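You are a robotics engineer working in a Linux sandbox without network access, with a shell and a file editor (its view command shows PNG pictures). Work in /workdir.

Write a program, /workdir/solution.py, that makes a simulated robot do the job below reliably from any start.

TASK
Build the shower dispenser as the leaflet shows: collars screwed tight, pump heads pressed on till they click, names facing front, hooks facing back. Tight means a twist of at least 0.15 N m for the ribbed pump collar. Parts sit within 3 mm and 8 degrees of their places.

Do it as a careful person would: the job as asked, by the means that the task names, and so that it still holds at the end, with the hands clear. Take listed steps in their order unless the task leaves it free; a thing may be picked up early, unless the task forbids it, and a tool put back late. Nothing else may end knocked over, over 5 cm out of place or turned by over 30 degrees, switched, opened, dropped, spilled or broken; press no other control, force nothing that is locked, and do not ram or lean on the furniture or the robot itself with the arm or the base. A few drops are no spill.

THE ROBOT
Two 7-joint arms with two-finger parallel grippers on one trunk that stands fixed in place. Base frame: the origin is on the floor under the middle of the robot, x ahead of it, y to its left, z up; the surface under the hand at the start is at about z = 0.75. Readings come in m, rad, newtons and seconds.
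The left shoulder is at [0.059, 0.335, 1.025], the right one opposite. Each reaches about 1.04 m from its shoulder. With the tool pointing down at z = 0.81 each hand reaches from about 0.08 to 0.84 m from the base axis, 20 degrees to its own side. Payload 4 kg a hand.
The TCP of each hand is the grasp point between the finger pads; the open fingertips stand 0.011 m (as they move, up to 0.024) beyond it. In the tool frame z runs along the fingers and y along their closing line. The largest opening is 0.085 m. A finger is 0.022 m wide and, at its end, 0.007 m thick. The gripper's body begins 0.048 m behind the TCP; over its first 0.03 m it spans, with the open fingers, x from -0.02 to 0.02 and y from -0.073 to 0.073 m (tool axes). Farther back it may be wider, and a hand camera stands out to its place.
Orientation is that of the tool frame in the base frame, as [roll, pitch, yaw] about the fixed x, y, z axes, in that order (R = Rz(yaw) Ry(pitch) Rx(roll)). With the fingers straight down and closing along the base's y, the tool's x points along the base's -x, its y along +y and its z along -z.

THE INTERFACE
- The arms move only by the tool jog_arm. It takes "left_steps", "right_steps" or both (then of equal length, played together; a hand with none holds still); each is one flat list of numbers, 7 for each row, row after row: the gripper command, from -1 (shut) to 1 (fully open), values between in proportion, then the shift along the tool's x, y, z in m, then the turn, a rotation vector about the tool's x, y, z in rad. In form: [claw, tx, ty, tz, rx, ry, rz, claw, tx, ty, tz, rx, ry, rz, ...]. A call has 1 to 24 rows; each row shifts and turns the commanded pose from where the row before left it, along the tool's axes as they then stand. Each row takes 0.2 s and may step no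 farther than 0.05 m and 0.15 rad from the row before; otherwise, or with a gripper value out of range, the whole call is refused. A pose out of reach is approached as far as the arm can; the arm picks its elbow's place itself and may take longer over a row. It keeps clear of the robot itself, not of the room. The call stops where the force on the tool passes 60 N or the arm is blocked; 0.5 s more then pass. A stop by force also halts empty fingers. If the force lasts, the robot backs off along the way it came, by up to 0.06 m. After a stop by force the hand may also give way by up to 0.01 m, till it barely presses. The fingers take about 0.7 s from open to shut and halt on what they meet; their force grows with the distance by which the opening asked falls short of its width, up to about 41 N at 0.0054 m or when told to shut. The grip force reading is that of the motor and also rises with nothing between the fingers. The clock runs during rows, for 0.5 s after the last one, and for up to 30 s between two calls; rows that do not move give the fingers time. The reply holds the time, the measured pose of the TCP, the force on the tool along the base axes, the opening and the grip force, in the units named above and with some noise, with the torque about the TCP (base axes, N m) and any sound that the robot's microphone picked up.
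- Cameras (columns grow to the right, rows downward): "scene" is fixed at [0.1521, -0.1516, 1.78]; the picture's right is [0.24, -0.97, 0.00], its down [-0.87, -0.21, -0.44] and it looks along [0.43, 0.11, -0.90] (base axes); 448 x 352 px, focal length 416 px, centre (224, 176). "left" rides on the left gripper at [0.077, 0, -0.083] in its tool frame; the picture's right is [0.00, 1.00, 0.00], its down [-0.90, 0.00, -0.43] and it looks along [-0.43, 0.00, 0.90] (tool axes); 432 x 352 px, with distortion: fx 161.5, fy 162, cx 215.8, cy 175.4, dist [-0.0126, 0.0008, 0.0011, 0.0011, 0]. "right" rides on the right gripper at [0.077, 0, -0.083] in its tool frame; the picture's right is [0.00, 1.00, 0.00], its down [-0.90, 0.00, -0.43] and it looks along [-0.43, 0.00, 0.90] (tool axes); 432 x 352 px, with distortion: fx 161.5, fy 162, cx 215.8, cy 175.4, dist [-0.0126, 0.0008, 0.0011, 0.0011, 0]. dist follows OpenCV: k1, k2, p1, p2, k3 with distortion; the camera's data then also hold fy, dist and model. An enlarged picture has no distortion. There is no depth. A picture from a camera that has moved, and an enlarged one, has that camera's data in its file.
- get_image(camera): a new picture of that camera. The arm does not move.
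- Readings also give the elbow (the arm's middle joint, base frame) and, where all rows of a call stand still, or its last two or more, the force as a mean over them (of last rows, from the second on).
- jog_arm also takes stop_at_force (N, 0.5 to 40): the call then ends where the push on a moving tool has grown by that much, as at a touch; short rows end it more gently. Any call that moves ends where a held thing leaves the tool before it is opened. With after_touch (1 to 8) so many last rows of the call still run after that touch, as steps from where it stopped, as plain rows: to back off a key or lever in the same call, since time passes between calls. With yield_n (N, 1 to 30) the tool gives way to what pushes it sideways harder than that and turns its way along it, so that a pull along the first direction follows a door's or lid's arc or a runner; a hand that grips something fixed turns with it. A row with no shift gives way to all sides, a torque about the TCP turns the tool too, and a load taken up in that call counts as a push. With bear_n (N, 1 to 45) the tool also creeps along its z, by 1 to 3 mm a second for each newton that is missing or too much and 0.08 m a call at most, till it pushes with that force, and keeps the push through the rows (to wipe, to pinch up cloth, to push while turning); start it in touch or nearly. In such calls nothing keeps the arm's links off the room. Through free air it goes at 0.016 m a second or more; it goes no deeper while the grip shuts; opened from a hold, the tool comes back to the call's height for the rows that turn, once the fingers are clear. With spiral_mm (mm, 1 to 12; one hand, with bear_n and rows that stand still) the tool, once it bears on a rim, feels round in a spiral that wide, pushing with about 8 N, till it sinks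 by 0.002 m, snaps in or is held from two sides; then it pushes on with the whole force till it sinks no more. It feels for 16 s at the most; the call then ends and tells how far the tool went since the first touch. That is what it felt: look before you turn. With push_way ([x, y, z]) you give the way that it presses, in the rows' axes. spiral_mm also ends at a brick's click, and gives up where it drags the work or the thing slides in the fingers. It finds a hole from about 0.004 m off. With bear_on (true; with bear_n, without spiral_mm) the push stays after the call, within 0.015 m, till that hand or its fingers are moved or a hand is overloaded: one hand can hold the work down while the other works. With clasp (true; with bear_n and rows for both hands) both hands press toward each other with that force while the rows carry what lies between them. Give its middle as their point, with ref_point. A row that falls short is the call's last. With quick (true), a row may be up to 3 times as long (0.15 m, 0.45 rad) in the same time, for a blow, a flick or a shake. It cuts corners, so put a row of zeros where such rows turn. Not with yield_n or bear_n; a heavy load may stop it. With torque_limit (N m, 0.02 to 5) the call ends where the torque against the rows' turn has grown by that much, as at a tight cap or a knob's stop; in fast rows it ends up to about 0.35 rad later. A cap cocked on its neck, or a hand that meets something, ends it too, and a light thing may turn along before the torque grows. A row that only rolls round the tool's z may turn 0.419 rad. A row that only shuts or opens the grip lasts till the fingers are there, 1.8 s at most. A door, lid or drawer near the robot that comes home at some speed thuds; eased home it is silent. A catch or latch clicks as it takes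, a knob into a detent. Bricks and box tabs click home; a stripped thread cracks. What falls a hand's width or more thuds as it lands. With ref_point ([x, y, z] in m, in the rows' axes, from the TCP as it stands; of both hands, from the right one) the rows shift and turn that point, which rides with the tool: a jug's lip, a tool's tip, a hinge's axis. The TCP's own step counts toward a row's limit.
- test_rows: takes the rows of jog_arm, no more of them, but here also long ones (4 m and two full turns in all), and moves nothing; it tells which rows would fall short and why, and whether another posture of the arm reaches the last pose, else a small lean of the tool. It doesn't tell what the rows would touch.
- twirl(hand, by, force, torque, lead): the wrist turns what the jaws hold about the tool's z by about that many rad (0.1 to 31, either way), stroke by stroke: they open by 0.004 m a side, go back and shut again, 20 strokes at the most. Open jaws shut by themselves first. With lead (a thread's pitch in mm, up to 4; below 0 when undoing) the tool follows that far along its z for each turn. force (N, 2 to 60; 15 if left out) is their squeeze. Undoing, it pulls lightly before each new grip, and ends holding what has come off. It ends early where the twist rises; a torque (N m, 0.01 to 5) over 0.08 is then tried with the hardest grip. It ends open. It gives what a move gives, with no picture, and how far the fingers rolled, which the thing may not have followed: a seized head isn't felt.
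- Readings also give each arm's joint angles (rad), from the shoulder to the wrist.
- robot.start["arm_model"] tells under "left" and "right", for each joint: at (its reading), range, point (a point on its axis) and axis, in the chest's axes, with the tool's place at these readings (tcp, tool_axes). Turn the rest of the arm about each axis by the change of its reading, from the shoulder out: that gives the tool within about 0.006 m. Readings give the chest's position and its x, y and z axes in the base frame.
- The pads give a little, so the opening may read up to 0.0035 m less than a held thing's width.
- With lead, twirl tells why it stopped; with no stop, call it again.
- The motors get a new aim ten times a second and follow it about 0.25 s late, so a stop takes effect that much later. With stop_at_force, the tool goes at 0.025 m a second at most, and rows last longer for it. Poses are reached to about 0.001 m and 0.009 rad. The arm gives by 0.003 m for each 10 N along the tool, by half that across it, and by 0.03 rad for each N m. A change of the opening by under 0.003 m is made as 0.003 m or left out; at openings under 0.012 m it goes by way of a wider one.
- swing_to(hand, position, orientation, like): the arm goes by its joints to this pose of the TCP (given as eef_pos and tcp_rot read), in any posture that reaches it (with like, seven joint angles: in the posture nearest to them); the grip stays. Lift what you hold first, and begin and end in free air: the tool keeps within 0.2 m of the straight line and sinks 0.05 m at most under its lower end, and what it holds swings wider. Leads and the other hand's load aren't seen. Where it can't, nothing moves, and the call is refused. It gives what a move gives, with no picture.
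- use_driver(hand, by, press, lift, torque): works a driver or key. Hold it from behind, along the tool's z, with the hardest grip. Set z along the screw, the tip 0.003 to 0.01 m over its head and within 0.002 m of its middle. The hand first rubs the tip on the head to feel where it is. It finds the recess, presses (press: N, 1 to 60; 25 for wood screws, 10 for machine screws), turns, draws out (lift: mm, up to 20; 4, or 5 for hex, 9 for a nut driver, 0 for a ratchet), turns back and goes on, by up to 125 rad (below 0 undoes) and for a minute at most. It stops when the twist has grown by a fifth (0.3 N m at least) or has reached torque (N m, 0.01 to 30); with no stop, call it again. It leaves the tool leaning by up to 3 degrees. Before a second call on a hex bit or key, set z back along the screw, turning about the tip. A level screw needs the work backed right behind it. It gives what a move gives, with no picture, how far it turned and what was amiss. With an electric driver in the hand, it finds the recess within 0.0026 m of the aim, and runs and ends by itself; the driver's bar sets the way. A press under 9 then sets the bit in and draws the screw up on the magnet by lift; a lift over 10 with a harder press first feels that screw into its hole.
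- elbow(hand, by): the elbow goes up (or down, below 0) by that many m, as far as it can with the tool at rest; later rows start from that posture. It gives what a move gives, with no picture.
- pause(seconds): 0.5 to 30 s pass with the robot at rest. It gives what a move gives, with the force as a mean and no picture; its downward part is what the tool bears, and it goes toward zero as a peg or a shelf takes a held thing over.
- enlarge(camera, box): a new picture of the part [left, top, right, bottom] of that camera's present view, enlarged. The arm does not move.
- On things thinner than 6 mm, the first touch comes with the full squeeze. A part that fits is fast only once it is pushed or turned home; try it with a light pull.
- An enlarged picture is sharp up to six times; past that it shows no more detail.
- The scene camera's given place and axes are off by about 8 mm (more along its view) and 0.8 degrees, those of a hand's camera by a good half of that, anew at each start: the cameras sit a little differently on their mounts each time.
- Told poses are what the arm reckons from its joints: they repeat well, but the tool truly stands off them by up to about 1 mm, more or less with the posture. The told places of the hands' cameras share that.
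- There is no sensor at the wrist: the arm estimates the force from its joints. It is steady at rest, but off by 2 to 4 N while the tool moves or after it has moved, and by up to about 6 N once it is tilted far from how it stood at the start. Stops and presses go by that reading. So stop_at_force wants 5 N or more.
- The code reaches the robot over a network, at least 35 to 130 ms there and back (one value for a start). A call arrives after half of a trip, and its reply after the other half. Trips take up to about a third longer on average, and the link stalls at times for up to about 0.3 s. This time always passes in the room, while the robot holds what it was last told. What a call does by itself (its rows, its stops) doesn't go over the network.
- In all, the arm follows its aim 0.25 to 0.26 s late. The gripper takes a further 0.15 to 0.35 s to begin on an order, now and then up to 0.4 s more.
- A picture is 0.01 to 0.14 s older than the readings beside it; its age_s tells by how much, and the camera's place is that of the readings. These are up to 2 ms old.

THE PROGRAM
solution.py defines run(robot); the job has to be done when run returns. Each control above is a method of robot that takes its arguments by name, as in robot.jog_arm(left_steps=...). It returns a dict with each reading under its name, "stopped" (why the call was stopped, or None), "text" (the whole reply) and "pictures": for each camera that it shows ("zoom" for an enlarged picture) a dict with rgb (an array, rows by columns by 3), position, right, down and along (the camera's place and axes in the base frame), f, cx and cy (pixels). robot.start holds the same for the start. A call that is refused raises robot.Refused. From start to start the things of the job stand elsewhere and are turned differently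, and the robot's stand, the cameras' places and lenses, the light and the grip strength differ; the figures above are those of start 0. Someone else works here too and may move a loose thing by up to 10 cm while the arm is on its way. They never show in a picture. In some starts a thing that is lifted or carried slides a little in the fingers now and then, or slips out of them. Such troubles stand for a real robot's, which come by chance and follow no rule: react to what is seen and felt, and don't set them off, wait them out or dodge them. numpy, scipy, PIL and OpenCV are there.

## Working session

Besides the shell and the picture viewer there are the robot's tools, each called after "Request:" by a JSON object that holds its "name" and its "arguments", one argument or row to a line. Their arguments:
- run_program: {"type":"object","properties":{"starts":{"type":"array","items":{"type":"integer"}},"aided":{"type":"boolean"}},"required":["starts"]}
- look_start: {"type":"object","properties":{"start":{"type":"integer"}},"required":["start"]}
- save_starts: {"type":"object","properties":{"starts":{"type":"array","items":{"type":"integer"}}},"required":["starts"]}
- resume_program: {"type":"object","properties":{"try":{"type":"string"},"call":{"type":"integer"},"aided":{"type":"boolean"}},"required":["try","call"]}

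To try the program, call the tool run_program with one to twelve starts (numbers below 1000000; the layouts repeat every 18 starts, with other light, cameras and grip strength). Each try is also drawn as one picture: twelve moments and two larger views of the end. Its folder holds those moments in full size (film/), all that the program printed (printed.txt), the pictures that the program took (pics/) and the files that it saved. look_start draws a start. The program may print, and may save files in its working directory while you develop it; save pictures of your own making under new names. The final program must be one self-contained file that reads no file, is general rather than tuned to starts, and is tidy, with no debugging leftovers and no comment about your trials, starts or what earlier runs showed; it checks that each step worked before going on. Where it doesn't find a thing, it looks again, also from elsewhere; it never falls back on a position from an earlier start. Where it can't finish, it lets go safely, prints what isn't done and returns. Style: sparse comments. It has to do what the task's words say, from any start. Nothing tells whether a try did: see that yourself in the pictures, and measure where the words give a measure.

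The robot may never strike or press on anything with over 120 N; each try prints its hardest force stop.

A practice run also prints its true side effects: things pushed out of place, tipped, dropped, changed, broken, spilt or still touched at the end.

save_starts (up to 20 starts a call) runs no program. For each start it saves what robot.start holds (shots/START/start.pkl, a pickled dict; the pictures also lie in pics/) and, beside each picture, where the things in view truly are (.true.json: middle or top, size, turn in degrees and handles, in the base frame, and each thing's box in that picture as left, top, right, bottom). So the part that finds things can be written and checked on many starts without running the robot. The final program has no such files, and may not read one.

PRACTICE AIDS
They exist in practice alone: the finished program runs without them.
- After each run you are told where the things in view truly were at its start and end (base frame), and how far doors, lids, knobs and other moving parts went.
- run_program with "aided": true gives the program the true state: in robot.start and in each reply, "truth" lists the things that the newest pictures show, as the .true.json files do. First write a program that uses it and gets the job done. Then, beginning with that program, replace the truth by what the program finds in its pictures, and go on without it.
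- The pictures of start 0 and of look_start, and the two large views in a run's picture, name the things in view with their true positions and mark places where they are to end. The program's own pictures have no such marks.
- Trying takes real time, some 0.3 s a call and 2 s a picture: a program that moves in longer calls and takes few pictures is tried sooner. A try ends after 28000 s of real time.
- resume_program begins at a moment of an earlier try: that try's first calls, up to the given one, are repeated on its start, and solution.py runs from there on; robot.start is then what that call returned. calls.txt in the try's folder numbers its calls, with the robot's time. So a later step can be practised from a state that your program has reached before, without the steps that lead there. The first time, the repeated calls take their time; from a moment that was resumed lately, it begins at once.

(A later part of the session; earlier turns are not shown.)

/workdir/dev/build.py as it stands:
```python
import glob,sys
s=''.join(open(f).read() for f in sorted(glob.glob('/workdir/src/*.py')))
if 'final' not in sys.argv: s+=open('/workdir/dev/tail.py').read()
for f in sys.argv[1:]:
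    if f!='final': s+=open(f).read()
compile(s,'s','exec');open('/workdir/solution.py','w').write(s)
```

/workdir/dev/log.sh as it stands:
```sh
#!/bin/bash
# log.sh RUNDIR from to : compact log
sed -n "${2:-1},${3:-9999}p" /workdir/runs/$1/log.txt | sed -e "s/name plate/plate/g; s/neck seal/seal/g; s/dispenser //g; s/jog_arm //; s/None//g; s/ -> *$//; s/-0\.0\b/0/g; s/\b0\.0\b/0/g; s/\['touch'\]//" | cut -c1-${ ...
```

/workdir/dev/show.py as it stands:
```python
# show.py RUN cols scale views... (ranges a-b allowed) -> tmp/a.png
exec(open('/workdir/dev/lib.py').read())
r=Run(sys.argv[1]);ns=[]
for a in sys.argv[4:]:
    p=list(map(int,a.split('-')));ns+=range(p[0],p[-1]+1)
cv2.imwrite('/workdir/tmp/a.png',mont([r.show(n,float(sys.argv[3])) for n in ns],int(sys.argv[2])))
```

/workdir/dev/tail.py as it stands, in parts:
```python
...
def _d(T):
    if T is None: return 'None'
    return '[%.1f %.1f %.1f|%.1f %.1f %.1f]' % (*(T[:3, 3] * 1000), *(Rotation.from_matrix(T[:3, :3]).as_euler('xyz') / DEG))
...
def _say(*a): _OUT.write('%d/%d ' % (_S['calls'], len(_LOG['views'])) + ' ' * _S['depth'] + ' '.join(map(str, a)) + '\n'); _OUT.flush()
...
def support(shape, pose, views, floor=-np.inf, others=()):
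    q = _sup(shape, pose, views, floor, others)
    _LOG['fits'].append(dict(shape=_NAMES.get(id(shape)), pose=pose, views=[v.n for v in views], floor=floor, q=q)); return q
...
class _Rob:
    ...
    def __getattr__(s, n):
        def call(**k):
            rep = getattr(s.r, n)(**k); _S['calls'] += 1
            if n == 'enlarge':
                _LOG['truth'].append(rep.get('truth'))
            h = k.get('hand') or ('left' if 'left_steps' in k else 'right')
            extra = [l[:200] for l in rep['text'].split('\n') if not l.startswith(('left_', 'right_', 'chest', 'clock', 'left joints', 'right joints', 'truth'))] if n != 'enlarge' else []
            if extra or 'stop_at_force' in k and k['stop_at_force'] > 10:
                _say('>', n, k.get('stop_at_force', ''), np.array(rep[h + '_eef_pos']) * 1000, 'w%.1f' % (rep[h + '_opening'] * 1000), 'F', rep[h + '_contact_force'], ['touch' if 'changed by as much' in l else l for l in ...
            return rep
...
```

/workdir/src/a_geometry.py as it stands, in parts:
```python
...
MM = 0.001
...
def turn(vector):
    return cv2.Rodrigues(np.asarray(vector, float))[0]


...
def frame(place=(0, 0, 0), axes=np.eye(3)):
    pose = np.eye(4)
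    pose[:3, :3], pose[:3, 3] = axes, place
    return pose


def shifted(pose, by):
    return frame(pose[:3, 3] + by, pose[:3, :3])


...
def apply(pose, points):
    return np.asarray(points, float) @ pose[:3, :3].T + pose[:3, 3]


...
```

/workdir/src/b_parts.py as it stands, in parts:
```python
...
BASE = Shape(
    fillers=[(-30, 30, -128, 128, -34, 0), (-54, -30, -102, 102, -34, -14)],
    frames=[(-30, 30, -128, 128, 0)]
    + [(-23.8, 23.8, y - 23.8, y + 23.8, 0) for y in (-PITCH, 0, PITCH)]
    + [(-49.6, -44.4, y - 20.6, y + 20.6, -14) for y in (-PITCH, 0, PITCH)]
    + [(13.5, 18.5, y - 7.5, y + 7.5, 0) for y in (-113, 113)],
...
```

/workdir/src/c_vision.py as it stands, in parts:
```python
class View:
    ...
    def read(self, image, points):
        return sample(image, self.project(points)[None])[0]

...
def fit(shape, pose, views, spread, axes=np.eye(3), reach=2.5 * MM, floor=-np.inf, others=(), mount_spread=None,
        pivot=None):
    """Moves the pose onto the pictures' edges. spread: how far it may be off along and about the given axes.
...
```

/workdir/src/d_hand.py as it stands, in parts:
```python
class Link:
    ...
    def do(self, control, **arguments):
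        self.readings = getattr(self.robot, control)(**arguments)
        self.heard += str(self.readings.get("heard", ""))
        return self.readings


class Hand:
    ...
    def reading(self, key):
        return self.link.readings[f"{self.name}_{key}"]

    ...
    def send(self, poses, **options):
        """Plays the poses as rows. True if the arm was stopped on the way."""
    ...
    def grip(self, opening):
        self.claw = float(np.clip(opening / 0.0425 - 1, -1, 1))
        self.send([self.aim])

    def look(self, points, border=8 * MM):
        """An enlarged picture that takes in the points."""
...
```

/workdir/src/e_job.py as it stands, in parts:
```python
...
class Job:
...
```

```bash
cd /workdir && dev/log.sh 010_start19 19 205 175 | grep -v "\*pick\|\*put\|spot" | sed -e 's/^\([0-9/]*\) */\1 /'
```

```text
74/31 *mount_part l plate 1 orange t=139
77/32 look_closely l orange plate[453.3 155.4 761.1|-0.1 1.5 -0.1]q0.89
77/32 true-est orange plate [ 1.2 -0.5  0.9] yaw -90.0 tilt 0 w54.4
81/33 look_in_hand l orange plateq0.38 [0.1 0 43.9|-179.9 -0.2 -179.8] -> [-0.4 -0.1 43.7|-179.9 -0.2 -179.8]
81/33 true-est orange plate [ 0.7 -0.3  1.7] yaw -90.0 tilt 0 w40.0
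84/34 look_in_hand l orange plateq0.70 [-0.4 -0.1 43.7|-179.9 -0.2 -179.8] -> [-0.7 -0.1 44.1|-179.9 0 -179.8]
84/34 true-est orange plate [0.7 0.  1.3] yaw -90.0 tilt 2 w40.0
87/34 > 6 [493.2  43.9 808.7] w40.0 F [-1.7, 0.2, 1.2] 
87/34 lower_in l orange plateq0.70 [-0.7 -0.1 44.1|-179.9 0 -179.8] [493.6 43.8 765.9|0 0 -0.1] 0.0025
90/35 inspect l orange plate[493.8 43.8 765.4|0 0.1 0]q0.88 [493.6 43.8 765.9|0 0 -0.1]
90/35 true-est orange plate [ 1.2 -0.8  0.6] yaw -90.0 tilt 0 w48.8
90/35 *mount_part l plate 0 green t=192
93/36 look_closely l green plate[453.9 315.4 761.2|0 0.2 0]q0.88
93/36 true-est green plate [ 1.  -0.4  0.8] yaw -90.0 tilt 0 w53.6
97/37 look_in_hand l green plateq0.45 [-0.5 0 44.8|179.9 0.2 -179.9] -> [-0.6 0 44.8|179.9 0.2 -179.9]
97/37 true-est green plate [ 1.  -0.1  0.8] yaw -90.0 tilt 0 w40.0
100/38 look_in_hand l green plateq0.69 [-0.6 0 44.8|179.9 0.2 -179.9] -> [-0.8 -0.6 45.0|179.8 0.3 -179.9]
100/38 true-est green plate [-0.  -0.6  1.6] yaw -90.0 tilt 0 w40.0
105/38 > 6 [493.4 -24.2 809.8] w40.0 F [-0.6, 0.3, 0.7] 
105/38 lower_in l green plateq0.69 [-0.8 -0.6 45.0|179.8 0.3 -179.9] [493.5 -24.2 765.9|0 0 -0.1] 0.0025
108/39 inspect l green plate[493.4 -24.0 765.5|0 0 -0.2]q0.86 [493.5 -24.2 765.9|0 0 -0.1]
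108/39 true-est green plate [ 0.6 -1.   0.5] yaw -90.0 tilt 0 w48.8
108/39 *mount_part l plate -1 blue t=219
111/40 look_closely l blue plate[453.7 235.4 761.1|0.1 0.4 0]q0.88
111/40 true-est blue plate [ 1.2 -0.3  0.9] yaw -90.0 tilt 0 w53.6
120/41 look_in_hand l blue plateq0.43 [0.1 -0.1 45.5|179.9 0.1 180.0] -> [-0.1 0 45.4|179.9 0.1 180.0]
120/41 true-est blue plate [ 1.  -0.4  0.8] yaw -90.0 tilt 0 w40.0
125/42 look_in_hand l blue plateq0.81 [-0.1 0 45.4|179.9 0.1 180.0] -> [0 -0.1 45.6|179.9 0.1 -180.0]
125/42 true-est blue plate [ 0.3 -0.4  1.3] yaw -90.0 tilt 1 w40.0
132/42 > 6 [493.6 -92.1 810.3] w40.0 F [0.1, 0, 1.1] 
132/42 lower_in l blue plateq0.81 [0 -0.1 45.6|179.9 0.1 -180.0] [493.5 -92.2 765.9|0 0 -0.1] 0.0025
135/43 inspect l blue plate[493.7 -92.4 765.5|-0.2 0.1 -0.2]q0.87 [493.5 -92.2 765.9|0 0 -0.1]
135/43 true-est blue plate [ 0.3 -0.7  0.5] yaw -90.0 tilt 0 w48.8
135/43 *mount_part l bottle 1 orange t=256
138/44 look_closely l orange bottle[686.8 394.8 760.6|0.5 0.4 2.0]q0.72
138/44 true-est orange bottle [ 1.9 -0.4 -1.3] yaw 2.0 tilt 0 w59.6
143/45 look_in_hand l orange bottleq0.66 [-0.1 -0.2 61.6|-179.9 0.2 -89.9] -> [-0.4 0.3 61.6|-179.9 0.2 -89.9]
143/45 true-est orange bottle [ 1.3 -0.7 -1.3] yaw 2.0 tilt 0 w46.0
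147/46 look_in_hand l orange bottleq0.63 [-0.4 0.3 61.6|-179.9 0.2 -89.9] -> [-0.1 0.2 61.8|-180.0 0.5 -90.0]
147/46 true-est orange bottle [ 0.8 -0.7 -0.9] yaw 0 tilt 1 w46.0
154/46 > 6 [541.3  44.  830.2] w46.0 F [-2.1, 2.1, 1.0] 
154/46 lower_in l orange bottleq0.63 [-0.1 0.2 61.8|-180.0 0.5 -90.0] [540.6 43.8 767.9|0 0 -0.1] 0.0025
157/47 inspect l orange bottle[539.9 44.6 768.4|0.5 0.3 0]q0.69 [540.6 43.8 767.9|0 0 -0.1]
157/47 true-est orange bottle [ 1.9 -1.1 -1.1] yaw 0 tilt 0 w54.0
157/47 *mount_part l bottle 0 green t=291
160/48 look_closely l green bottle[648.9 155.9 760.6|0.6 -0.3 0.5]q0.68
160/48 true-est green bottle [ 1.3 -0.4 -1.3] yaw -90.0 tilt 0 w60.0
165/49 look_in_hand l green bottleq0.58 [0.6 -0.1 60.6|179.9 0.1 -90.0] -> [0.4 0.1 60.8|179.9 0.1 -90.0]
165/49 true-est green bottle [ 0.7 -0.6 -1.1] yaw -89.0 tilt 0 w46.0
168/50 look_in_hand l green bottleq0.66 [0.4 0.1 60.8|179.9 0.1 -90.0] -> [0.3 0.6 61.0|179.8 0 -89.9]
168/50 true-est green bottle [ 0.7 -0.5 -1.4] yaw -90.0 tilt 1 w46.0
175/50 > 6 [541.4 -23.5 829.7] w46.0 F [-0.8, 0.7, 2.1] 
175/50 lower_in l green bottleq0.66 [0.3 0.6 61.0|179.8 0 -89.9] [540.5 -24.2 767.9|0 0 -0.1] 0.0025
178/51 inspect l green bottle[540.6 -22.6 768.2|1.1 -0.1 0.1]q0.76 [540.5 -24.2 767.9|0 0 -0.1]
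178/51 true-est green bottle [ 1.5 -0.6 -0.8] yaw -90.0 tilt 0 w54.0
178/51 *mount_part l bottle -1 blue t=322
181/52 look_closely l blue bottle[621.5 292.3 760.6|0.6 -0.3 14.0]q0.73
181/52 true-est blue bottle [ 1.6 -0.8 -1.3] yaw -166.0 tilt 0 w60.0
185/53 look_in_hand l blue bottleq0.54 [0.2 -0.1 60.9|179.8 0.1 -90.1] -> [0.4 0.4 61.0|179.8 0.1 -90.0]
185/53 true-est blue bottle [ 1.5 -0.6 -1.2] yaw -166.0 tilt 0 w46.0
189/54 look_in_hand l blue bottleq0.62 [0.4 0.4 61.0|179.8 0.1 -90.0] -> [1.2 0.6 61.4|179.7 -0.1 -89.9]
189/54 true-est blue bottle [ 0.7 -0.9 -0.8] yaw 180.0 tilt 1 w46.0
192/54 lower_in l blue bottleq0.62 [1.2 0.6 61.4|179.7 -0.1 -89.9] [540.5 -92.2 767.9|0 0 -0.1] 0.0025
195/55 inspect l blue bottle[540.5 -91.7 768.4|0.8 -0.1 -0.1]q0.75 [540.5 -92.2 767.9|0 0 -0.1]
195/55 true-est blue bottle [ 1.6 -0.7 -1.1] yaw 180.0 tilt 0 w54.0
195/55 *mount_part l seal -1 t=351
198/56 look_closely l seal[533.6 155.7 770.0|0 0.1 0]q0.89
198/56 true-est seal [ 1.4 -0.7  0. ] yaw -90.0 tilt 0 w36.0
205/56 !! pick the seal isn't gripped
228/66 look_closely l seal[533.4 155.3 769.9|0 0.1 0]q0.87
228/66 true-est seal [ 1.5 -0.3  0.1] yaw -90.0 tilt 0 w36.0
231/66 >  [533.9 156.3 803.7] w0.0 F [0.5, 0.6, -0.8] ['stopped in row 1 (left hand): the held thing left the tool; the commanded pose is now the measured one']
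233/66 !! pick the seal isn't gripped
252/75 *mount_part l seal 0 t=429
255/76 look_closely l seal[533.8 154.4 770.1|0 0.1 0]q0.88
255/76 true-est seal [ 1.2 -0.4 -0.1] yaw -92.0 tilt 0 w36.0
261/76 !! pick the seal isn't gripped
283/86 look_closely l seal[534.2 154.8 770.0|0 0.1 0]q0.89
283/86 true-est seal [ 0.8  0.2 -0. ] yaw -107.0 tilt 0 w36.0
288/87 look_in_hand l sealq0.81 [-0.3 0.1 29.9|-179.8 -0.1 -180.0] -> [-0.4 0.1 30.2|-179.8 -0.1 -180.0]
288/87 true-est seal [ 0.7 -0.6  0.3] yaw -107.0 tilt 0 w23.2
291/88 look_in_hand l sealq0.84 [-0.4 0.1 30.2|-179.8 -0.1 -180.0] -> [-0.3 -0.2 30.3|-179.8 -0.2 -180.0]
291/88 true-est seal [ 1.  -0.1  0.7] yaw -107.0 tilt 1 w24.0
295/88 > 6 [540.3 -23.2 877.1] w24.0 F [-0.3, -0.5, 1.2] 
295/88 lower_in l sealq0.84 [-0.3 -0.2 30.3|-179.8 -0.2 -180.0] [540.5 -23.1 846.9|0 0 -0.1] 0.0030
298/89 inspect l seal[540.7 -24.0 846.9|-0.2 0.5 -0.1]q0.89 [540.5 -23.1 846.9|0 0 -0.1]
298/89 true-est seal [ 1.2 -1.   0.1] yaw -107.0 tilt 0 w30.4
298/89 *mount_part l seal 1 t=498
301/90 look_closely l seal[533.6 234.7 769.9|0 0.1 0]q0.89
301/90 true-est seal [ 1.4 -0.7  0.1] yaw -90.0 tilt 0 w36.4
307/91 look_in_hand l sealq0.60 [-0.2 0.1 30.2|-179.8 -0.2 179.6] -> [-0.4 0.1 30.4|-179.8 -0.3 179.6]
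307/91 true-est seal [ 1.2 -0.9  0.3] yaw -104.0 tilt 0 w21.6
310/92 look_in_hand l sealq0.84 [-0.4 0.1 30.4|-179.8 -0.3 179.6] -> [-0.6 0.1 30.3|-179.8 -0.3 179.6]
310/92 true-est seal [ 1.  -0.7  0.6] yaw -104.0 tilt 1 w23.6
315/92 > 6 [539.4  43.9 876.9] w23.6 F [-2.2, 0.7, 2.1] 
315/92 lower_in l sealq0.84 [-0.6 0.1 30.3|-179.8 -0.3 179.6] [540.1 44.3 846.9|0 0 -0.1] 0.0030
318/93 inspect l seal[539.7 43.5 847.0|-0.1 0.4 -0.1]q0.87 [540.1 44.3 846.9|0 0 -0.1]
318/93 true-est seal [ 1.2 -0.5  0. ] yaw -104.0 tilt 0 w30.4
319/93 *mount_part r pump 1 t=527
322/94 look_closely r pump[438.7 -214.8 762.5|0 0.4 0]q0.73
322/94 true-est pump [ 1.  -0.2 -0.6] yaw -90.0 tilt 0 w27.6
328/95 look_in_hand r pumpq0.39 [0.2 0.3 99.0|-179.8 0.3 -180.0] -> [0.3 0.2 99.0|180.0 0.2 -180.0]
328/95 true-est pump [ 1.2 -0.3 -0.7] yaw -90.0 tilt 0 w14.0
331/96 look_in_hand r pumpq0.69 [0.3 0.2 99.0|180.0 0.2 -180.0] -> [0.2 -0.2 98.8|179.8 0.2 -180.0]
331/96 true-est pump [ 1.  -0.8 -0.5] yaw -90.0 tilt 0 w14.0
337/96 > 6 [540.6  43.9 911.3] w14.0 F [-0.9, -1.8, 0.8] 
337/96 lower_in r pumpq0.69 [0.2 -0.2 98.8|179.8 0.2 -180.0] [540.0 43.3 785.3|0 0 0] 0.0340
338/96 > 30 [541.4  44.2 883.7] w14.0 F [-0.4, -1.4, 0.5] 
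341/97 inspect r pump[540.8 44.0 785.5|0 0.4 0]q0.75 [540.0 43.3 785.3|0 0 0]
341/97 true-est pump [ 0.9  0.  -0.6] yaw -89.0 tilt 0 w22.4
341/97 *mount_part r pump 0 t=565
344/98 look_closely r pump[438.4 -294.7 762.5|0 0.4 0]q0.72
344/98 true-est pump [ 1.2 -0.3 -0.6] yaw -90.0 tilt 0 w28.4
348/99 look_in_hand r pumpq0.48 [0.2 -0.1 98.6|179.9 0 -180.0] -> [0 0.3 98.5|179.8 0 -180.0]
348/99 true-est pump [ 1.  -0.8 -0.7] yaw -90.0 tilt 0 w14.0
351/100 look_in_hand r pumpq0.72 [0 0.3 98.5|179.8 0 -180.0] -> [-0.1 0 98.4|179.7 -0.1 -180.0]
351/100 true-est pump [ 1.7 -0.7 -0.4] yaw -90.0 tilt 1 w14.0
359/100 > 6 [540.9 -24.  911.5] w14.0 F [-0.9, -1.4, 1.7] 
359/100 lower_in r pumpq0.72 [-0.1 0 98.4|179.7 -0.1 -180.0] [541.1 -24.1 785.3|0 0 0] 0.0340
360/100 > 30 [541.5 -23.6 883.9] w14.0 F [-0.9, -2.2, 1.8] 
363/101 inspect r pump[540.0 -23.7 785.4|0 0.4 0]q0.78 [541.1 -24.1 785.3|0 0 0]
363/101 true-est pump [ 1.7 -0.3 -0.5] yaw -90.0 tilt 0 w22.4
363/101 *mount_part r pump -1 t=603
366/102 look_closely r pump[438.8 -375.0 762.7|-0.1 0.4 0]q0.73
366/102 true-est pump [ 0.8 -0.1 -0.8] yaw -90.0 tilt 0 w28.4
372/103 look_in_hand r pumpq0.45 [0.2 0.2 98.0|-179.9 0.1 -179.9] -> [0.4 0.6 98.0|180.0 0.1 -179.9]
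372/103 true-est pump [ 1.  -0.6 -0.8] yaw -90.0 tilt 0 w14.0
375/104 look_in_hand r pumpq0.69 [0.4 0.6 98.0|180.0 0.1 -179.9] -> [0.4 0.3 98.0|179.9 0 -179.9]
375/104 true-est pump [ 1.1 -0.3 -0.7] yaw -90.0 tilt 0 w14.0
383/104 lower_in r pumpq0.69 [0.4 0.3 98.0|179.9 0 -179.9] [540.9 -92.2 785.3|0 0 0] 0.0340
384/104 > 30 [542.4 -91.9 880.7] w14.0 F [-0.4, -2.5, 2.9] 
387/105 inspect r pump[540.5 -93.4 784.7|0 -0.1 0]q0.71 [540.9 -92.2 785.3|0 0 0]
387/105 true-est pump [ 2.6 -0.6 -2.8] yaw -90.0 tilt 0 w22.4
387/105 *mount_part r collar 1 t=644
390/106 look_closely r collar[589.0 -214.9 760.6|0 0 0]q0.84
390/106 true-est ribbed pump collar [ 1.  -0.1 -0.4] yaw -90.0 tilt 0 w45.6
395/107 look_in_hand r collarq0.87 [-0.2 0 25.9|179.9 0.4 -179.9] -> [-0.2 0.3 25.5|179.9 0.5 -179.9]
395/107 true-est ribbed pump collar [ 1.  -0.1 -0.7] yaw -90.0 tilt 0 w31.2
398/108 look_in_hand r collarq0.88 [-0.2 0.3 25.5|179.9 0.5 -179.9] -> [-0.2 0.6 25.6|179.9 0.5 -179.9]
398/108 true-est ribbed pump collar [ 1.  -0.6 -0.6] yaw -89.0 tilt 0 w31.2
405/108 > 6 [539.7  42.6 878. ] w31.2 F [0.5, -0.6, 0.3] 
405/108 lower_in r collarq0.88 [-0.2 0.6 25.6|179.9 0.5 -179.9] [540.0 43.3 846.3|0 0 0] 0.0090
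406/108 > twirl  [540.8  41.9 871.4] w47.2 F [-1.4, -1.3, 0.3] ['fingers rolled: 14.992', 'strokes: 6']
407/108 > twirl  [541.4  42.9 872.1] w48.0 F [-2.2, -0.6, -0.3] ['fingers rolled: 0.733', 'strokes: 2', 'stopped: the twist at the wrist rose to the torque asked for']
407/108 screw r
409/109 inspect r collar[539.3 43.3 846.0|-0.3 0.6 0]q0.65 [540.0 43.3 846.3|0 0 0]
409/109 true-est ribbed pump collar [ 0.6 -1.3 -1.7] yaw 79.0 tilt 0 w48.0
409/109 *mount_part r collar 0 t=752
413/110 look_closely r collar[589.1 -294.8 760.9|0 -0.1 0]q0.84
413/110 true-est hanging hook [90.9 38.8 44.4] yaw -90.0 tilt 4 w44.8
421/111 look_in_hand r collarq0.85 [0.5 -0.1 25.5|179.7 0.2 179.7] -> [0.7 0.3 25.4|179.8 0.2 179.7]
421/111 true-est hanging hook [91.2 38.2 44.2] yaw -90.0 tilt 4 w31.2
424/112 look_in_hand r collarq0.87 [0.7 0.3 25.4|179.8 0.2 179.7] -> [0.9 0.3 25.4|179.8 0.3 179.7]
424/112 true-est seal [ -8.2  -1.9 -48.6] yaw -112.0 tilt 0 w31.2
427/112 > 6 [542.3 -23.9 901. ] w31.2 F [0.5, -1.6, 0.6] 
```

```bash
cd /workdir && n=$(grep -n "mount_part l bottle 1" runs/010_start25/log.txt | cut -d: -f1); dev/log.sh 010_start25 $n 999 175 | grep -v "\*pick\|\*put\|spot" | sed -e 's/^\([0-9/]*\) */\1 /' | head -56; grep "mount \[" runs/010_start25/log.txt
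```

```text
129/43 *mount_part l bottle 1 orange t=241
132/44 look_closely l orange bottle[650.2 234.8 762.3|0.7 -0.3 0]q0.72
132/44 true-est orange bottle [ 0.   0.7 -3. ] yaw -90.0 tilt 0 w60.8
136/45 look_in_hand l orange bottleq0.57 [-0.5 0 60.9|-180.0 0 -90.1] -> [-0.5 0 61.4|-179.8 0.1 -90.1]
136/45 true-est orange bottle [ 0.1  0.9 -2.4] yaw -90.0 tilt 0 w45.9
139/46 look_in_hand l orange bottleq0.60 [-0.5 0 61.4|-179.8 0.1 -90.1] -> [-0.7 0.2 61.8|-179.8 0 -90.1]
139/46 true-est orange bottle [ 0.1  0.3 -1.9] yaw -90.0 tilt 1 w45.9
146/46 > 6 [542.1  42.  831.6] w45.9 F [0.7, 1.4, 2.1] 
146/46 lower_in l orange bottleq0.60 [-0.7 0.2 61.8|-179.8 0 -90.1] [541.9 42.5 768.1|0 0 0] 0.0025
149/47 inspect l orange bottle[541.5 43.8 768.8|0.8 -0.2 0.2]q0.72 [541.9 42.5 768.1|0 0 0]
149/47 true-est orange bottle [-0.3 -0.1 -1.5] yaw -90.0 tilt 0 w54.0
149/47 *mount_part l bottle 0 green t=272
152/48 look_closely l green bottle[650.1 154.8 761.3|0.5 -0.3 0.4]q0.65
152/48 true-est green bottle [ 0.1  0.6 -2. ] yaw -90.0 tilt 0 w59.9
160/49 look_in_hand l green bottleq0.60 [0.6 0.2 61.3|-180.0 -0.2 -89.9] -> [0 0.6 60.9|179.9 -0.1 -89.9]
160/49 true-est green bottle [ 0.2  0.  -1.4] yaw -90.0 tilt 0 w45.9
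163/50 look_in_hand l green bottleq0.67 [0 0.6 60.9|179.9 -0.1 -89.9] -> [0.5 0.2 60.9|179.9 -0.1 -89.9]
163/50 true-est green bottle [-0.1  0.4 -1.6] yaw -90.0 tilt 1 w45.9
170/50 > 6 [542.1 -25.3 829.6] w45.9 F [0.5, 1.6, 3.3] 
170/50 lower_in l green bottleq0.67 [0.5 0.2 60.9|179.9 -0.1 -89.9] [541.9 -25.5 768.1|0 0 0] 0.0025
173/51 inspect l green bottle[542.3 -24.7 768.8|0.9 -0.2 0.2]q0.74 [541.9 -25.5 768.1|0 0 0]
173/51 true-est green bottle [-0.1 -0.6 -1.5] yaw -90.0 tilt 0 w54.0
173/51 *mount_part l bottle -1 blue t=304
176/52 look_closely l blue bottle[650.4 391.2 761.3|0.6 -0.7 14.0]q0.72
176/52 true-est blue bottle [ 0.   0.3 -2. ] yaw -76.0 tilt 0 w59.9
181/53 look_in_hand l blue bottleq0.58 [-0.2 0.1 60.5|179.9 -0.1 -90.0] -> [-0.1 0.4 60.6|180.0 -0.4 -90.0]
181/53 true-est blue bottle [-0.   0.5 -1.9] yaw -76.0 tilt 0 w45.9
185/54 look_in_hand l blue bottleq0.36 [-0.1 0.4 60.6|180.0 -0.4 -90.0] -> [0.4 0.1 60.5|179.8 -0.3 -90.1]
185/54 true-est blue bottle [ 0.   1.1 -5.7] yaw -90.0 tilt 1 w45.9
191/54 > 6 [542.3 -93.6 833.5] w45.9 F [0.6, 1.0, 1.3] 
193/54 > 6 [542.3 -93.4 833.5] w45.9 F [0.9, 1.3, 2.9] 
200/54 > 6 [541.4 -92.8 833.6] w45.9 F [2.1, 1.2, 2.3] 
206/54 > 6 [541.3 -93.4 833.6] w45.9 F [0.5, 0.5, 2.1] 
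210/54 > 6 [541.1 -93.9 833.6] w45.9 F [0.7, 1.6, 1.8] 
216/54 > 6 [541.7 -94.1 833.5] w45.9 F [0.4, 2.8, 0.4] 
223/54 > 6 [542.3 -93.3 833.4] w45.9 F [0.3, 2.4, 1.0] 
230/54 > 6 [542.5 -92.6 833.6] w45.9 F [0.9, -1.9, 1.7] 
237/54 > 6 [541.3 -92.7 833.5] w45.9 F [1.5, 0.3, 0.8] 
242/54 > 6 [540.7 -92.2 833.3] w45.9 F [1.8, 0.2, 2.0] 
249/54 > 6 [540.1 -93.5 833.5] w45.9 F [1.1, 2.9, 1.9] 
256/54 > 6 [541.4 -95.2 833.3] w45.9 F [-1.7, 2.6, 2.6] 
260/54 > 6 [542.8 -95.2 833.5] w45.9 F [-1.8, 3.1, 1.0] 
264/54 > 6 [542.7 -94.3 833.6] w45.9 F [0.3, 0.8, 2.2] 
271/54 > 6 [543.6 -93.3 833.7] w45.9 F [-1.0, -1.9, 0.6] 
276/54 > 6 [543.6 -91.6 833.7] w45.9 F [1.2, -2.3, 1.0] 
283/54 > 6 [541.4 -91.2 833.6] w45.9 F [1.0, 1.6, 2.2] 
290/54 > 6 [540.  -92.1 833.6] w45.9 F [0.5, 1.2, 2.4] 
297/54 > 6 [540.2 -92.8 833.5] w45.9 F [-0.4, 2.6, 1.2] 
304/54 > 6 [539.7 -95.2 833.3] w45.9 F [-0.2, 2.7, 1.5] 
311/54 > 6 [540.5 -95.6 833.2] w45.9 F [1.5, 2.1, 1.2] 
317/54 > 6 [542.2 -95.8 833.4] w45.9 F [-1.4, 1.3, 0.9] 
321/54 > 6 [544.2 -95.5 833.3] w45.9 F [0.1, 3.0, -0.1] 
328/54 > 6 [544.  -94.1 833.3] w45.9 F [-0.3, -0.3, 1.0] 
332/54 > 6 [544.  -92.7 833.6] w45.9 F [0.2, 0.8, 1.1] 
333/54 !! lower_in the blue bottle doesn't go in
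333/54 !! put the blue bottle doesn't go in
18/7 mount [ 3.3  0.2 -1.  -5.3  0.3 -8. ] base [541.6 -25.9 794.0|0.0 0.0 -0.0]
55/22 mount [ 0.7  1.4 -5.8 -1.1 -5.7 -6.9] base [541.9 -25.5 794.1|0.0 -0.0 0.0]
```

```bash
cd /workdir && n=$(grep -n "mount_part l neck seal -1" runs/010_start23/log.txt | cut -d: -f1); dev/log.sh 010_start23 $n 999 230 | grep  ">.*F \[\|!!\|mount_part" | sed -e 's/^\([0-9/]*\) */\1 /' | head -50; grep -c "> jog_arm 6" runs/010_start23/log.txt;  grep "lower_in" runs/010_start23/log.txt | cut -c1-40
```

```text
205/55 *mount_part l seal -1 t=367
211/56 >  [536.  204.  803.4] w0.0 F [1.7, 0.6, 0.1] ['stops so far: 1, the hardest at 73 N', 'stopped in row 1 (left hand): the force on the tool passed its limit at 73 N (the readings are from after the stop); the commanded po
212/56 >  [535.9 204.  802.2] w36.0 F [1.6, 0.9, -0.2] ['stops so far: 1, the hardest at 73 N']
213/56 >  [536.1 204.3 827.1] w36.0 F [1.8, 1.1, -1.4] ['stops so far: 1, the hardest at 73 N']
213/56 !! pick the seal isn't gripped
214/56 >  [535.9 204.5 827. ] w84.8 F [1.3, 1.1, -1.7] ['stops so far: 1, the hardest at 73 N']
215/56 >  [448.8 211.2 974.4] w84.8 F [2.3, 0.3, -0.2] ['stops so far: 1, the hardest at 73 N']
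217/57 >  [448.8 364.2 973.9] w84.8 F [1.1, 0.5, -3.3] ['stops so far: 1, the hardest at 73 N']
219/58 >  [448.9 517.8 973.8] w84.8 F [0.6, 0.5, -1.3] ['stops so far: 1, the hardest at 73 N']
220/58 >  [449.  517.8 973.8] w84.8 F [0.6, 0.5, -1.3] ['stops so far: 1, the hardest at 73 N']
221/58 >  [449.9 517.2 975.3] w84.8 F [0.2, 0.5, -1.9] ['stops so far: 1, the hardest at 73 N']
223/59 >  [603.  517.  975.6] w84.8 F [-0.7, 1.6, 0.1] ['stops so far: 1, the hardest at 73 N']
225/60 >  [603.8 363.8 975. ] w84.8 F [1.6, -0.1, -1.4] ['stops so far: 1, the hardest at 73 N']
227/61 >  [603.9 210.7 974.4] w84.8 F [-0.6, 2.6, -0.6] ['stops so far: 1, the hardest at 73 N']
229/62 >  [704.2 211.2 974.5] w84.8 F [-0.1, 0.3, -1.5] ['stops so far: 1, the hardest at 73 N']
230/62 >  [704.2 211.1 974.5] w84.8 F [0, 0.3, -1.4] ['stops so far: 1, the hardest at 73 N']
231/62 >  [702.3 210.3 975.4] w84.8 F [1.0, 0.1, -1.3] ['stops so far: 1, the hardest at 73 N']
233/63 >  [702.1 363.4 975.8] w84.8 F [2.3, 2.0, -2.5] ['stops so far: 1, the hardest at 73 N']
235/64 >  [701.8 517.1 975.8] w84.8 F [0.7, 1.2, -0.6] ['stops so far: 1, the hardest at 73 N']
237/65 >  [701.8 516.8 975.9] w35.5 F [0.8, 1.3, -0.6] ['stops so far: 1, the hardest at 73 N']
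238/65 >  [535.8 205.1 825.7] w35.5 F [1.8, 1.3, 0.4] ['stops so far: 1, the hardest at 73 N']
240/66 >  [535.  205.2 814. ] w35.5 F [2.3, 1.2, 0.8] ['stops so far: 1, the hardest at 73 N']
241/66 > 6 [535.8 205.5 801.7] w35.5 F [0.8, 0.7, -0.3] ['stops so far: 1, the hardest at 73 N']
242/66 >  [536.2 205.1 802.7] w0.0 F [1.7, 1.5, -0.7] ['stops so far: 2, the hardest at 73 N', 'stopped in row 1 (left hand): the force on the tool passed its limit at 60 N (the readings are from after the stop); the commanded p
243/66 >  [535.6 205.3 803.4] w36.0 F [2.5, 1.4, -0.6] ['stops so far: 2, the hardest at 73 N']
244/66 >  [536.1 204.9 827.9] w36.0 F [1.8, 1.1, -2.6] ['stops so far: 2, the hardest at 73 N']
245/66 >  [536.  204.9 827.7] w36.0 F [1.8, 1.1, -2.5] ['stops so far: 2, the hardest at 73 N']
246/66 >  [536.1 205.6 825.9] w36.0 F [1.7, 0.7, -2.1] ['stops so far: 2, the hardest at 73 N']
246/66 !! pick the seal isn't gripped
247/66 >  [536.1 205.6 825.9] w85.1 F [1.7, 0.8, -2.1] ['stops so far: 2, the hardest at 73 N']
248/66 >  [449.1 210.7 990.3] w85.1 F [2.3, 1.0, -0.9] ['stops so far: 2, the hardest at 73 N']
250/67 >  [449.1 363.8 990.9] w85.1 F [-0.5, -0.3, -0.9] ['stops so far: 2, the hardest at 73 N']
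252/68 >  [448.5 517.1 991.1] w85.1 F [1.6, 0.5, -1.9] ['stops so far: 2, the hardest at 73 N']
254/69 >  [602.3 516.7 990.6] w85.1 F [0.2, 0.9, -0.9] ['stops so far: 2, the hardest at 73 N']
256/70 >  [602.5 363.6 990.8] w85.1 F [0.4, 1.2, -1.5] ['stops so far: 2, the hardest at 73 N']
258/71 >  [602.6 210.1 990.1] w85.1 F [1.8, 1.2, -0.8] ['stops so far: 2, the hardest at 73 N']
260/72 >  [702.5 210.8 990.5] w85.1 F [1.7, 2.4, -2.3] ['stops so far: 2, the hardest at 73 N']
262/73 >  [702.1 364.1 990.5] w85.1 F [0.4, 1.6, -0.4] ['stops so far: 2, the hardest at 73 N']
264/74 >  [701.7 517.  991.1] w85.1 F [2.6, 1.3, -2.0] ['stops so far: 2, the hardest at 73 N']
265/75 *mount_part l seal 0 t=450
266/75 >  [701.8 516.8 991. ] w36.8 F [2.7, 1.4, -2.0] ['stops so far: 2, the hardest at 73 N']
267/75 >  [535.8 204.9 825.9] w36.8 F [1.3, 0.5, -0.2] ['stops so far: 2, the hardest at 73 N']
269/76 >  [535.  204.8 813.9] w36.8 F [2.5, 2.3, 0.7] ['stops so far: 2, the hardest at 73 N']
270/76 > 6 [535.7 204.9 800.7] w36.8 F [1.8, 1.6, 0] ['stops so far: 2, the hardest at 73 N']
271/76 >  [535.5 205.6 801. ] w17.6 F [1.1, 3.4, -0.9] ['stops so far: 2, the hardest at 73 N']
272/76 >  [535.6 204.5 801.1] w36.5 F [2.0, 1.8, -2.0] ['stops so far: 2, the hardest at 73 N']
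273/76 >  [535.6 204.6 825.9] w36.5 F [1.2, 2.1, -2.7] ['stops so far: 2, the hardest at 73 N']
273/76 !! pick the seal isn't gripped
274/76 >  [535.7 204.7 825.9] w85.1 F [1.3, 2.2, -2.8] ['stops so far: 2, the hardest at 73 N']
275/76 >  [449.  210.5 975.1] w85.1 F [2.1, 0, -2.6] ['stops so far: 2, the hardest at 73 N']
50
94/34   lower_in l orange name plateNone
116/38   lower_in l green name plateNone
139/42   lower_in l blue name plateNoneq
160/46   lower_in l orange bottleNoneq0.
181/50   lower_in l green bottleNoneq0.6
202/54   lower_in l blue bottleNoneq0.62
403/118   lower_in r pumpNoneq0.34 [0.5 
426/122   lower_in r pumpNoneq0.34 [0.2 
451/126   lower_in r pumpNoneq0.34 [0.4 
484/130   lower_in r collarNoneq0.74 [-0
641/134    !! lower_in the collar doesn'
```

```bash
cd /workdir && ls runs; grep -n -i "seal" runs/00[5-7]*/solution.py | cut -c1-220 | head -12; python3 dev/show.py 010_start19 4 0.62 56 66 76 86 87 88 89 91
```

```text
002_start1
003_start0
004_start1
005_start1
006_start1
007_start1
008_start1
009_start19
009_start23
009_start25
010_start19
010_start23
010_start25
runs/006_start1/solution.py:77:        if name in ('seal', 'pump', 'collar', 'head', 'hook', 'bottle'):
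runs/006_start1/solution.py:102:    pick(L, [0.5355, 0.1555, 0.800], 0, 0.04, 'seal'); show(L, R, 'seal', 0.025, 4)
runs/006_start1/solution.py:103:    put(L, B, 0.89, 0.86, 'seal'); L.grip(0.034); L.go([None, None, 0.90]); truth(L.look([*B, 0.85], 'seal_in', 5), 'seal')
runs/006_start1/solution.py:104:    L.grip(0); L.go([None, None, 0.86], step=0.002, stop_at_force=6); L.st('seal touch', True)
runs/006_start1/solution.py:105:    L.still(5, bear_n=20); L.st('seal press', True); L.p = L.pose()[0]
runs/006_start1/solution.py:106:    L.go([None, None, 0.92]); truth(L.look([*B, 0.85], 'seal_in2', 5), 'seal')
runs/007_start1/solution.py:99:    pick(L, [0.5355, 0.1555, 0.800], 0, 0.04, 'seal'); show(L, R, 'seal', 0.025, 6)
runs/007_start1/solution.py:100:    put(L, B + [0.0015, 0], 0.89, 0.86, 'seal', 0.880); L.grip(0.034); L.go([None, None, 0.90]); truth(L.look([*B, 0.85], 'seal_in', 5), 'seal')
```

View /workdir/tmp/a.png

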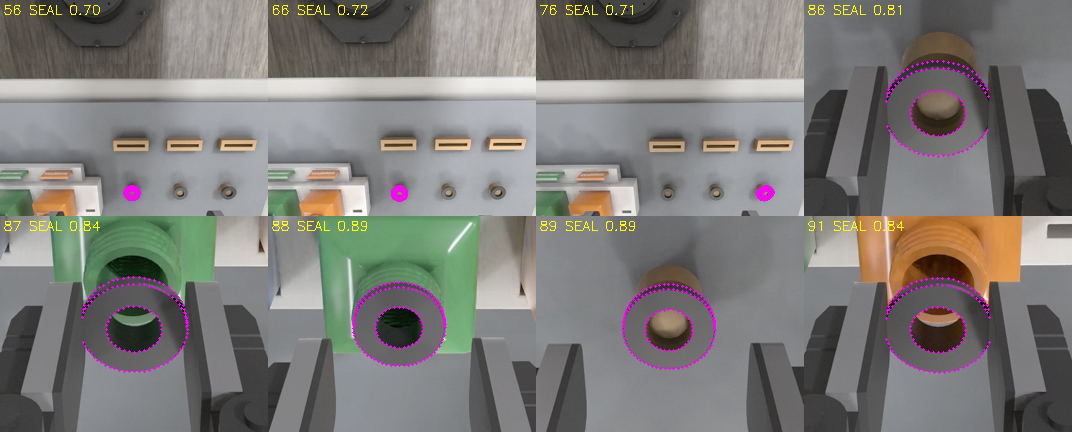

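```bash
cd /workdir
python3 - <<'E'
p='/workdir/dev/tail.py';s=open(p).read()
s=s.replace("'right joints', 'truth'))","'right joints', 'truth', 'stops so far'))")
open(p,'w').write(s)
E
cat > dev/x1.py <<'E'

def _run(robot):
    job = Job(robot); h = job.right; L = job.link
    h.mount[:] = np.array([-3.3, -2.4, -4.7, -3.8, 2.8, 7.9]) * MM; h.base = frame([.5409, -.0243, .7943]); h.claw = -1
    def st(tag): _say(tag, _d(h.pose), 'F', h.reading('contact_force'), 'T', h.reading('ft_torque'), 'w%.1f' % (h.opening * 1000), L.heard)
    def base():
        v = h.look(apply(h.base, BASE.cloud)); p = fit(BASE, h.base, [v], [.005, .005, 0, 0, 0, .1], reach=6 * MM); _say('base', _d(p), support(BASE, p, [v]))
    st('start'); base()
    for i in range(2):
        r = L.do('twirl', hand='right', by=20, force=15, lead=3); st('twirl')
        if r['stopped']: break
    base()
    h.aim = h.pose; h.claw = h.opening / .0425 - 1
    h.send([h.aim] * 3); st('still')
    h.grip(0); h.send([h.aim] * 3); st('gripped')
    for i in range(12):
        h.send([h.aim @ frame(axes=turn(Z * 0.025))] * 4); st('free %d' % i)
        if abs(h.reading('ft_torque')[2]) > 0.28: break
    base()
    h.send([shifted(h.aim, -0.004 * Z)] * 4); st('pressed')
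    h.send([shifted(h.aim, -0.004 * Z)] * 4); st('pressed')
    for i in range(40):
        h.send([h.aim @ frame(axes=turn(Z * 0.025))] * 4); st('held %d' % i)
        if 'crack' in L.heard: break
    base()
E
python3 dev/build.py dev/x1.py
```

```text
(no output)
```

Request:
{"name": "resume_program", "arguments": {
  "try": "010_start19",
  "call": 405,
  "aided": true
}}

```text
start 19: the program crashed; ended at 672 s after 0 calls; force stops 0; side effects: disp collar0 is still touched; picture: runs/011_start19/film.png
truly, at the start (base frame, m): orange dispenser bottle middle [0.689, 0.394, 0.803], turned 2.0 degrees; neck seal middle [0.535, 0.315, 0.775], turned -90.0 degrees; dispenser pump middle [0.44, -0.215, 0.814], turned -90.0 degrees; orange name plate middle [0.455, 0.155, 0.78], turned -90.0 degrees; green dispenser bottle middle [0.65, 0.155, 0.803], turned -90.0 degrees; neck seal middle [0.535, 0.235, 0.775], turned -90.0 degrees; dispenser pump middle [0.44, -0.295, 0.814], turned -90.0 degrees; green name plate middle [0.455, 0.315, 0.78], turned -90.0 degrees; blue dispenser bottle middle [0.623, 0.291, 0.803], turned -166.0 degrees; neck seal middle [0.535, 0.155, 0.775], turned -90.0 degrees; dispenser pump middle [0.44, -0.375, 0.814], turned -90.0 degrees; blue name plate middle [0.455, 0.235, 0.78], turned -90.0 degrees; hanging hook middle [0.679, -0.255, 0.814], turned -90.0 degrees; hanging hook middle [0.679, -0.335, 0.814], turned -90.0 degrees; ribbed pump collar middle [0.59, -0.215, 0.769], turned -90.0 degrees; pump head middle [0.507, -0.215, 0.77], turned -90.0 degrees
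truly, at the end (base frame, m): orange dispenser bottle middle [0.541, 0.043, 0.811], turned 0.0 degrees; neck seal middle [0.535, 0.315, 0.775], turned -90.0 degrees; dispenser pump middle [0.541, 0.043, 0.837], turned -88.0 degrees; orange name plate middle [0.495, 0.043, 0.784], turned -90.0 degrees; green dispenser bottle middle [0.541, -0.025, 0.811], turned -90.0 degrees; neck seal middle [0.54, 0.042, 0.852], turned -102.0 degrees; dispenser pump middle [0.541, -0.024, 0.837], turned -90.0 degrees; green name plate middle [0.494, -0.025, 0.784], turned -90.0 degrees; blue dispenser bottle middle [0.542, -0.094, 0.811], turned 180.0 degrees; neck seal middle [0.541, -0.025, 0.852], turned -107.0 degrees; dispenser pump middle [0.542, -0.094, 0.834], turned -90.0 degrees; blue name plate middle [0.494, -0.093, 0.784], turned -90.0 degrees; hanging hook middle [0.68, -0.255, 0.814], turned -90.0 degrees; hanging hook middle [0.68, -0.335, 0.814], turned -90.0 degrees; ribbed pump collar middle [0.541, 0.043, 0.86], turned -89.0 degrees; pump head middle [0.507, -0.215, 0.77], turned -90.0 degrees
real 0 cpu 1
Traceback (most recent call last):
  File "solution.py", line 1033, in run
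    try: _run(_Rob(robot))
         ~~~~^^^^^^^^^^^^^
  File "solution.py", line 1043, in _run
    st('start'); base()
                 ~~~~^^
  File "solution.py", line 1042, in base
    v = h.look(apply(h.base, BASE.cloud)); p = fit(BASE, h.base, [v], [.005, .005, 0, 0, 0, .1], reach=6 * MM); _say('base', _d(p), support(BASE, p, [v]))
  File "solution.py", line 613, in look
    size, f = np.array([432, 352]), self.link.robot.start["pictures"][self.name]["f"]
                                    ~~~~~~~~~~~~~~~~~~~~~~~~~~~~~~~~~^^^^^^^^^^^
KeyError: 'right'
```

```bash
cd /workdir && sed -i 's|size, f = np.array(\[432, 352\]), self.link.robot.start\["pictures"\]\[self.name\]\["f"\]|size, f = np.array([432, 352]), 161.5|' src/d_hand.py && grep -n "size, f" src/d_hand.py && python3 dev/build.py dev/x1.py
```

```text
118:        size, f = np.array([432, 352]), 161.5
```

Request:
{"name": "resume_program", "arguments": {
  "try": "010_start19",
  "call": 405,
  "aided": true
}}

```text
start 19: the program ran to its end; ended at 863 s after 53 calls; force stops 0; side effects: disp collar0 is still touched; picture: runs/012_start19/film.png
truly, at the start (base frame, m): orange dispenser bottle middle [0.689, 0.394, 0.803], turned 2.0 degrees; neck seal middle [0.535, 0.315, 0.775], turned -90.0 degrees; dispenser pump middle [0.44, -0.215, 0.814], turned -90.0 degrees; orange name plate middle [0.455, 0.155, 0.78], turned -90.0 degrees; green dispenser bottle middle [0.65, 0.155, 0.803], turned -90.0 degrees; neck seal middle [0.535, 0.235, 0.775], turned -90.0 degrees; dispenser pump middle [0.44, -0.295, 0.814], turned -90.0 degrees; green name plate middle [0.455, 0.315, 0.78], turned -90.0 degrees; blue dispenser bottle middle [0.623, 0.291, 0.803], turned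 -166.0 degrees; neck seal middle [0.535, 0.155, 0.775], turned -90.0 degrees; dispenser pump middle [0.44, -0.375, 0.814], turned -90.0 degrees; blue name plate middle [0.455, 0.235, 0.78], turned -90.0 degrees; hanging hook middle [0.679, -0.255, 0.814], turned -90.0 degrees; hanging hook middle [0.679, -0.335, 0.814], turned -90.0 degrees; ribbed pump collar middle [0.59, -0.215, 0.769], turned -90.0 degrees; pump head middle [0.507, -0.215, 0.77], turned -90.0 degrees
truly, at the end (base frame, m): orange dispenser bottle middle [0.536, 0.04, 0.811], turned -94.0 degrees; neck seal middle [0.536, 0.315, 0.775], turned -90.0 degrees; dispenser pump middle [0.536, 0.04, 0.837], turned 167.0 degrees; orange name plate middle [0.537, 0.088, 0.784], turned 178.0 degrees; green dispenser bottle middle [0.467, 0.043, 0.81], turned 178.0 degrees; dispenser pump middle [0.468, 0.042, 0.836], turned 179.0 degrees; green name plate middle [0.469, 0.089, 0.783], turned 178.0 degrees; blue dispenser bottle middle [0.399, 0.045, 0.809], turned 88.0 degrees; neck seal middle [0.467, 0.043, 0.851], turned 162.0 degrees; dispenser pump middle [0.398, 0.048, 0.832], turned 179.0 degrees; blue name plate middle [0.401, 0.091, 0.782], turned 178.0 degrees; hanging hook middle [0.68, -0.255, 0.814], turned -90.0 degrees; hanging hook middle [0.68, -0.335, 0.814], turned -90.0 degrees; ribbed pump collar middle [0.536, 0.04, 0.853], turned -37.0 degrees; pump head middle [0.508, -0.215, 0.77], turned -90.0 degrees; ribbed pump collar middle [0.591, -0.295, 0.769], turned -90.0 degrees
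real 607 cpu 1
```

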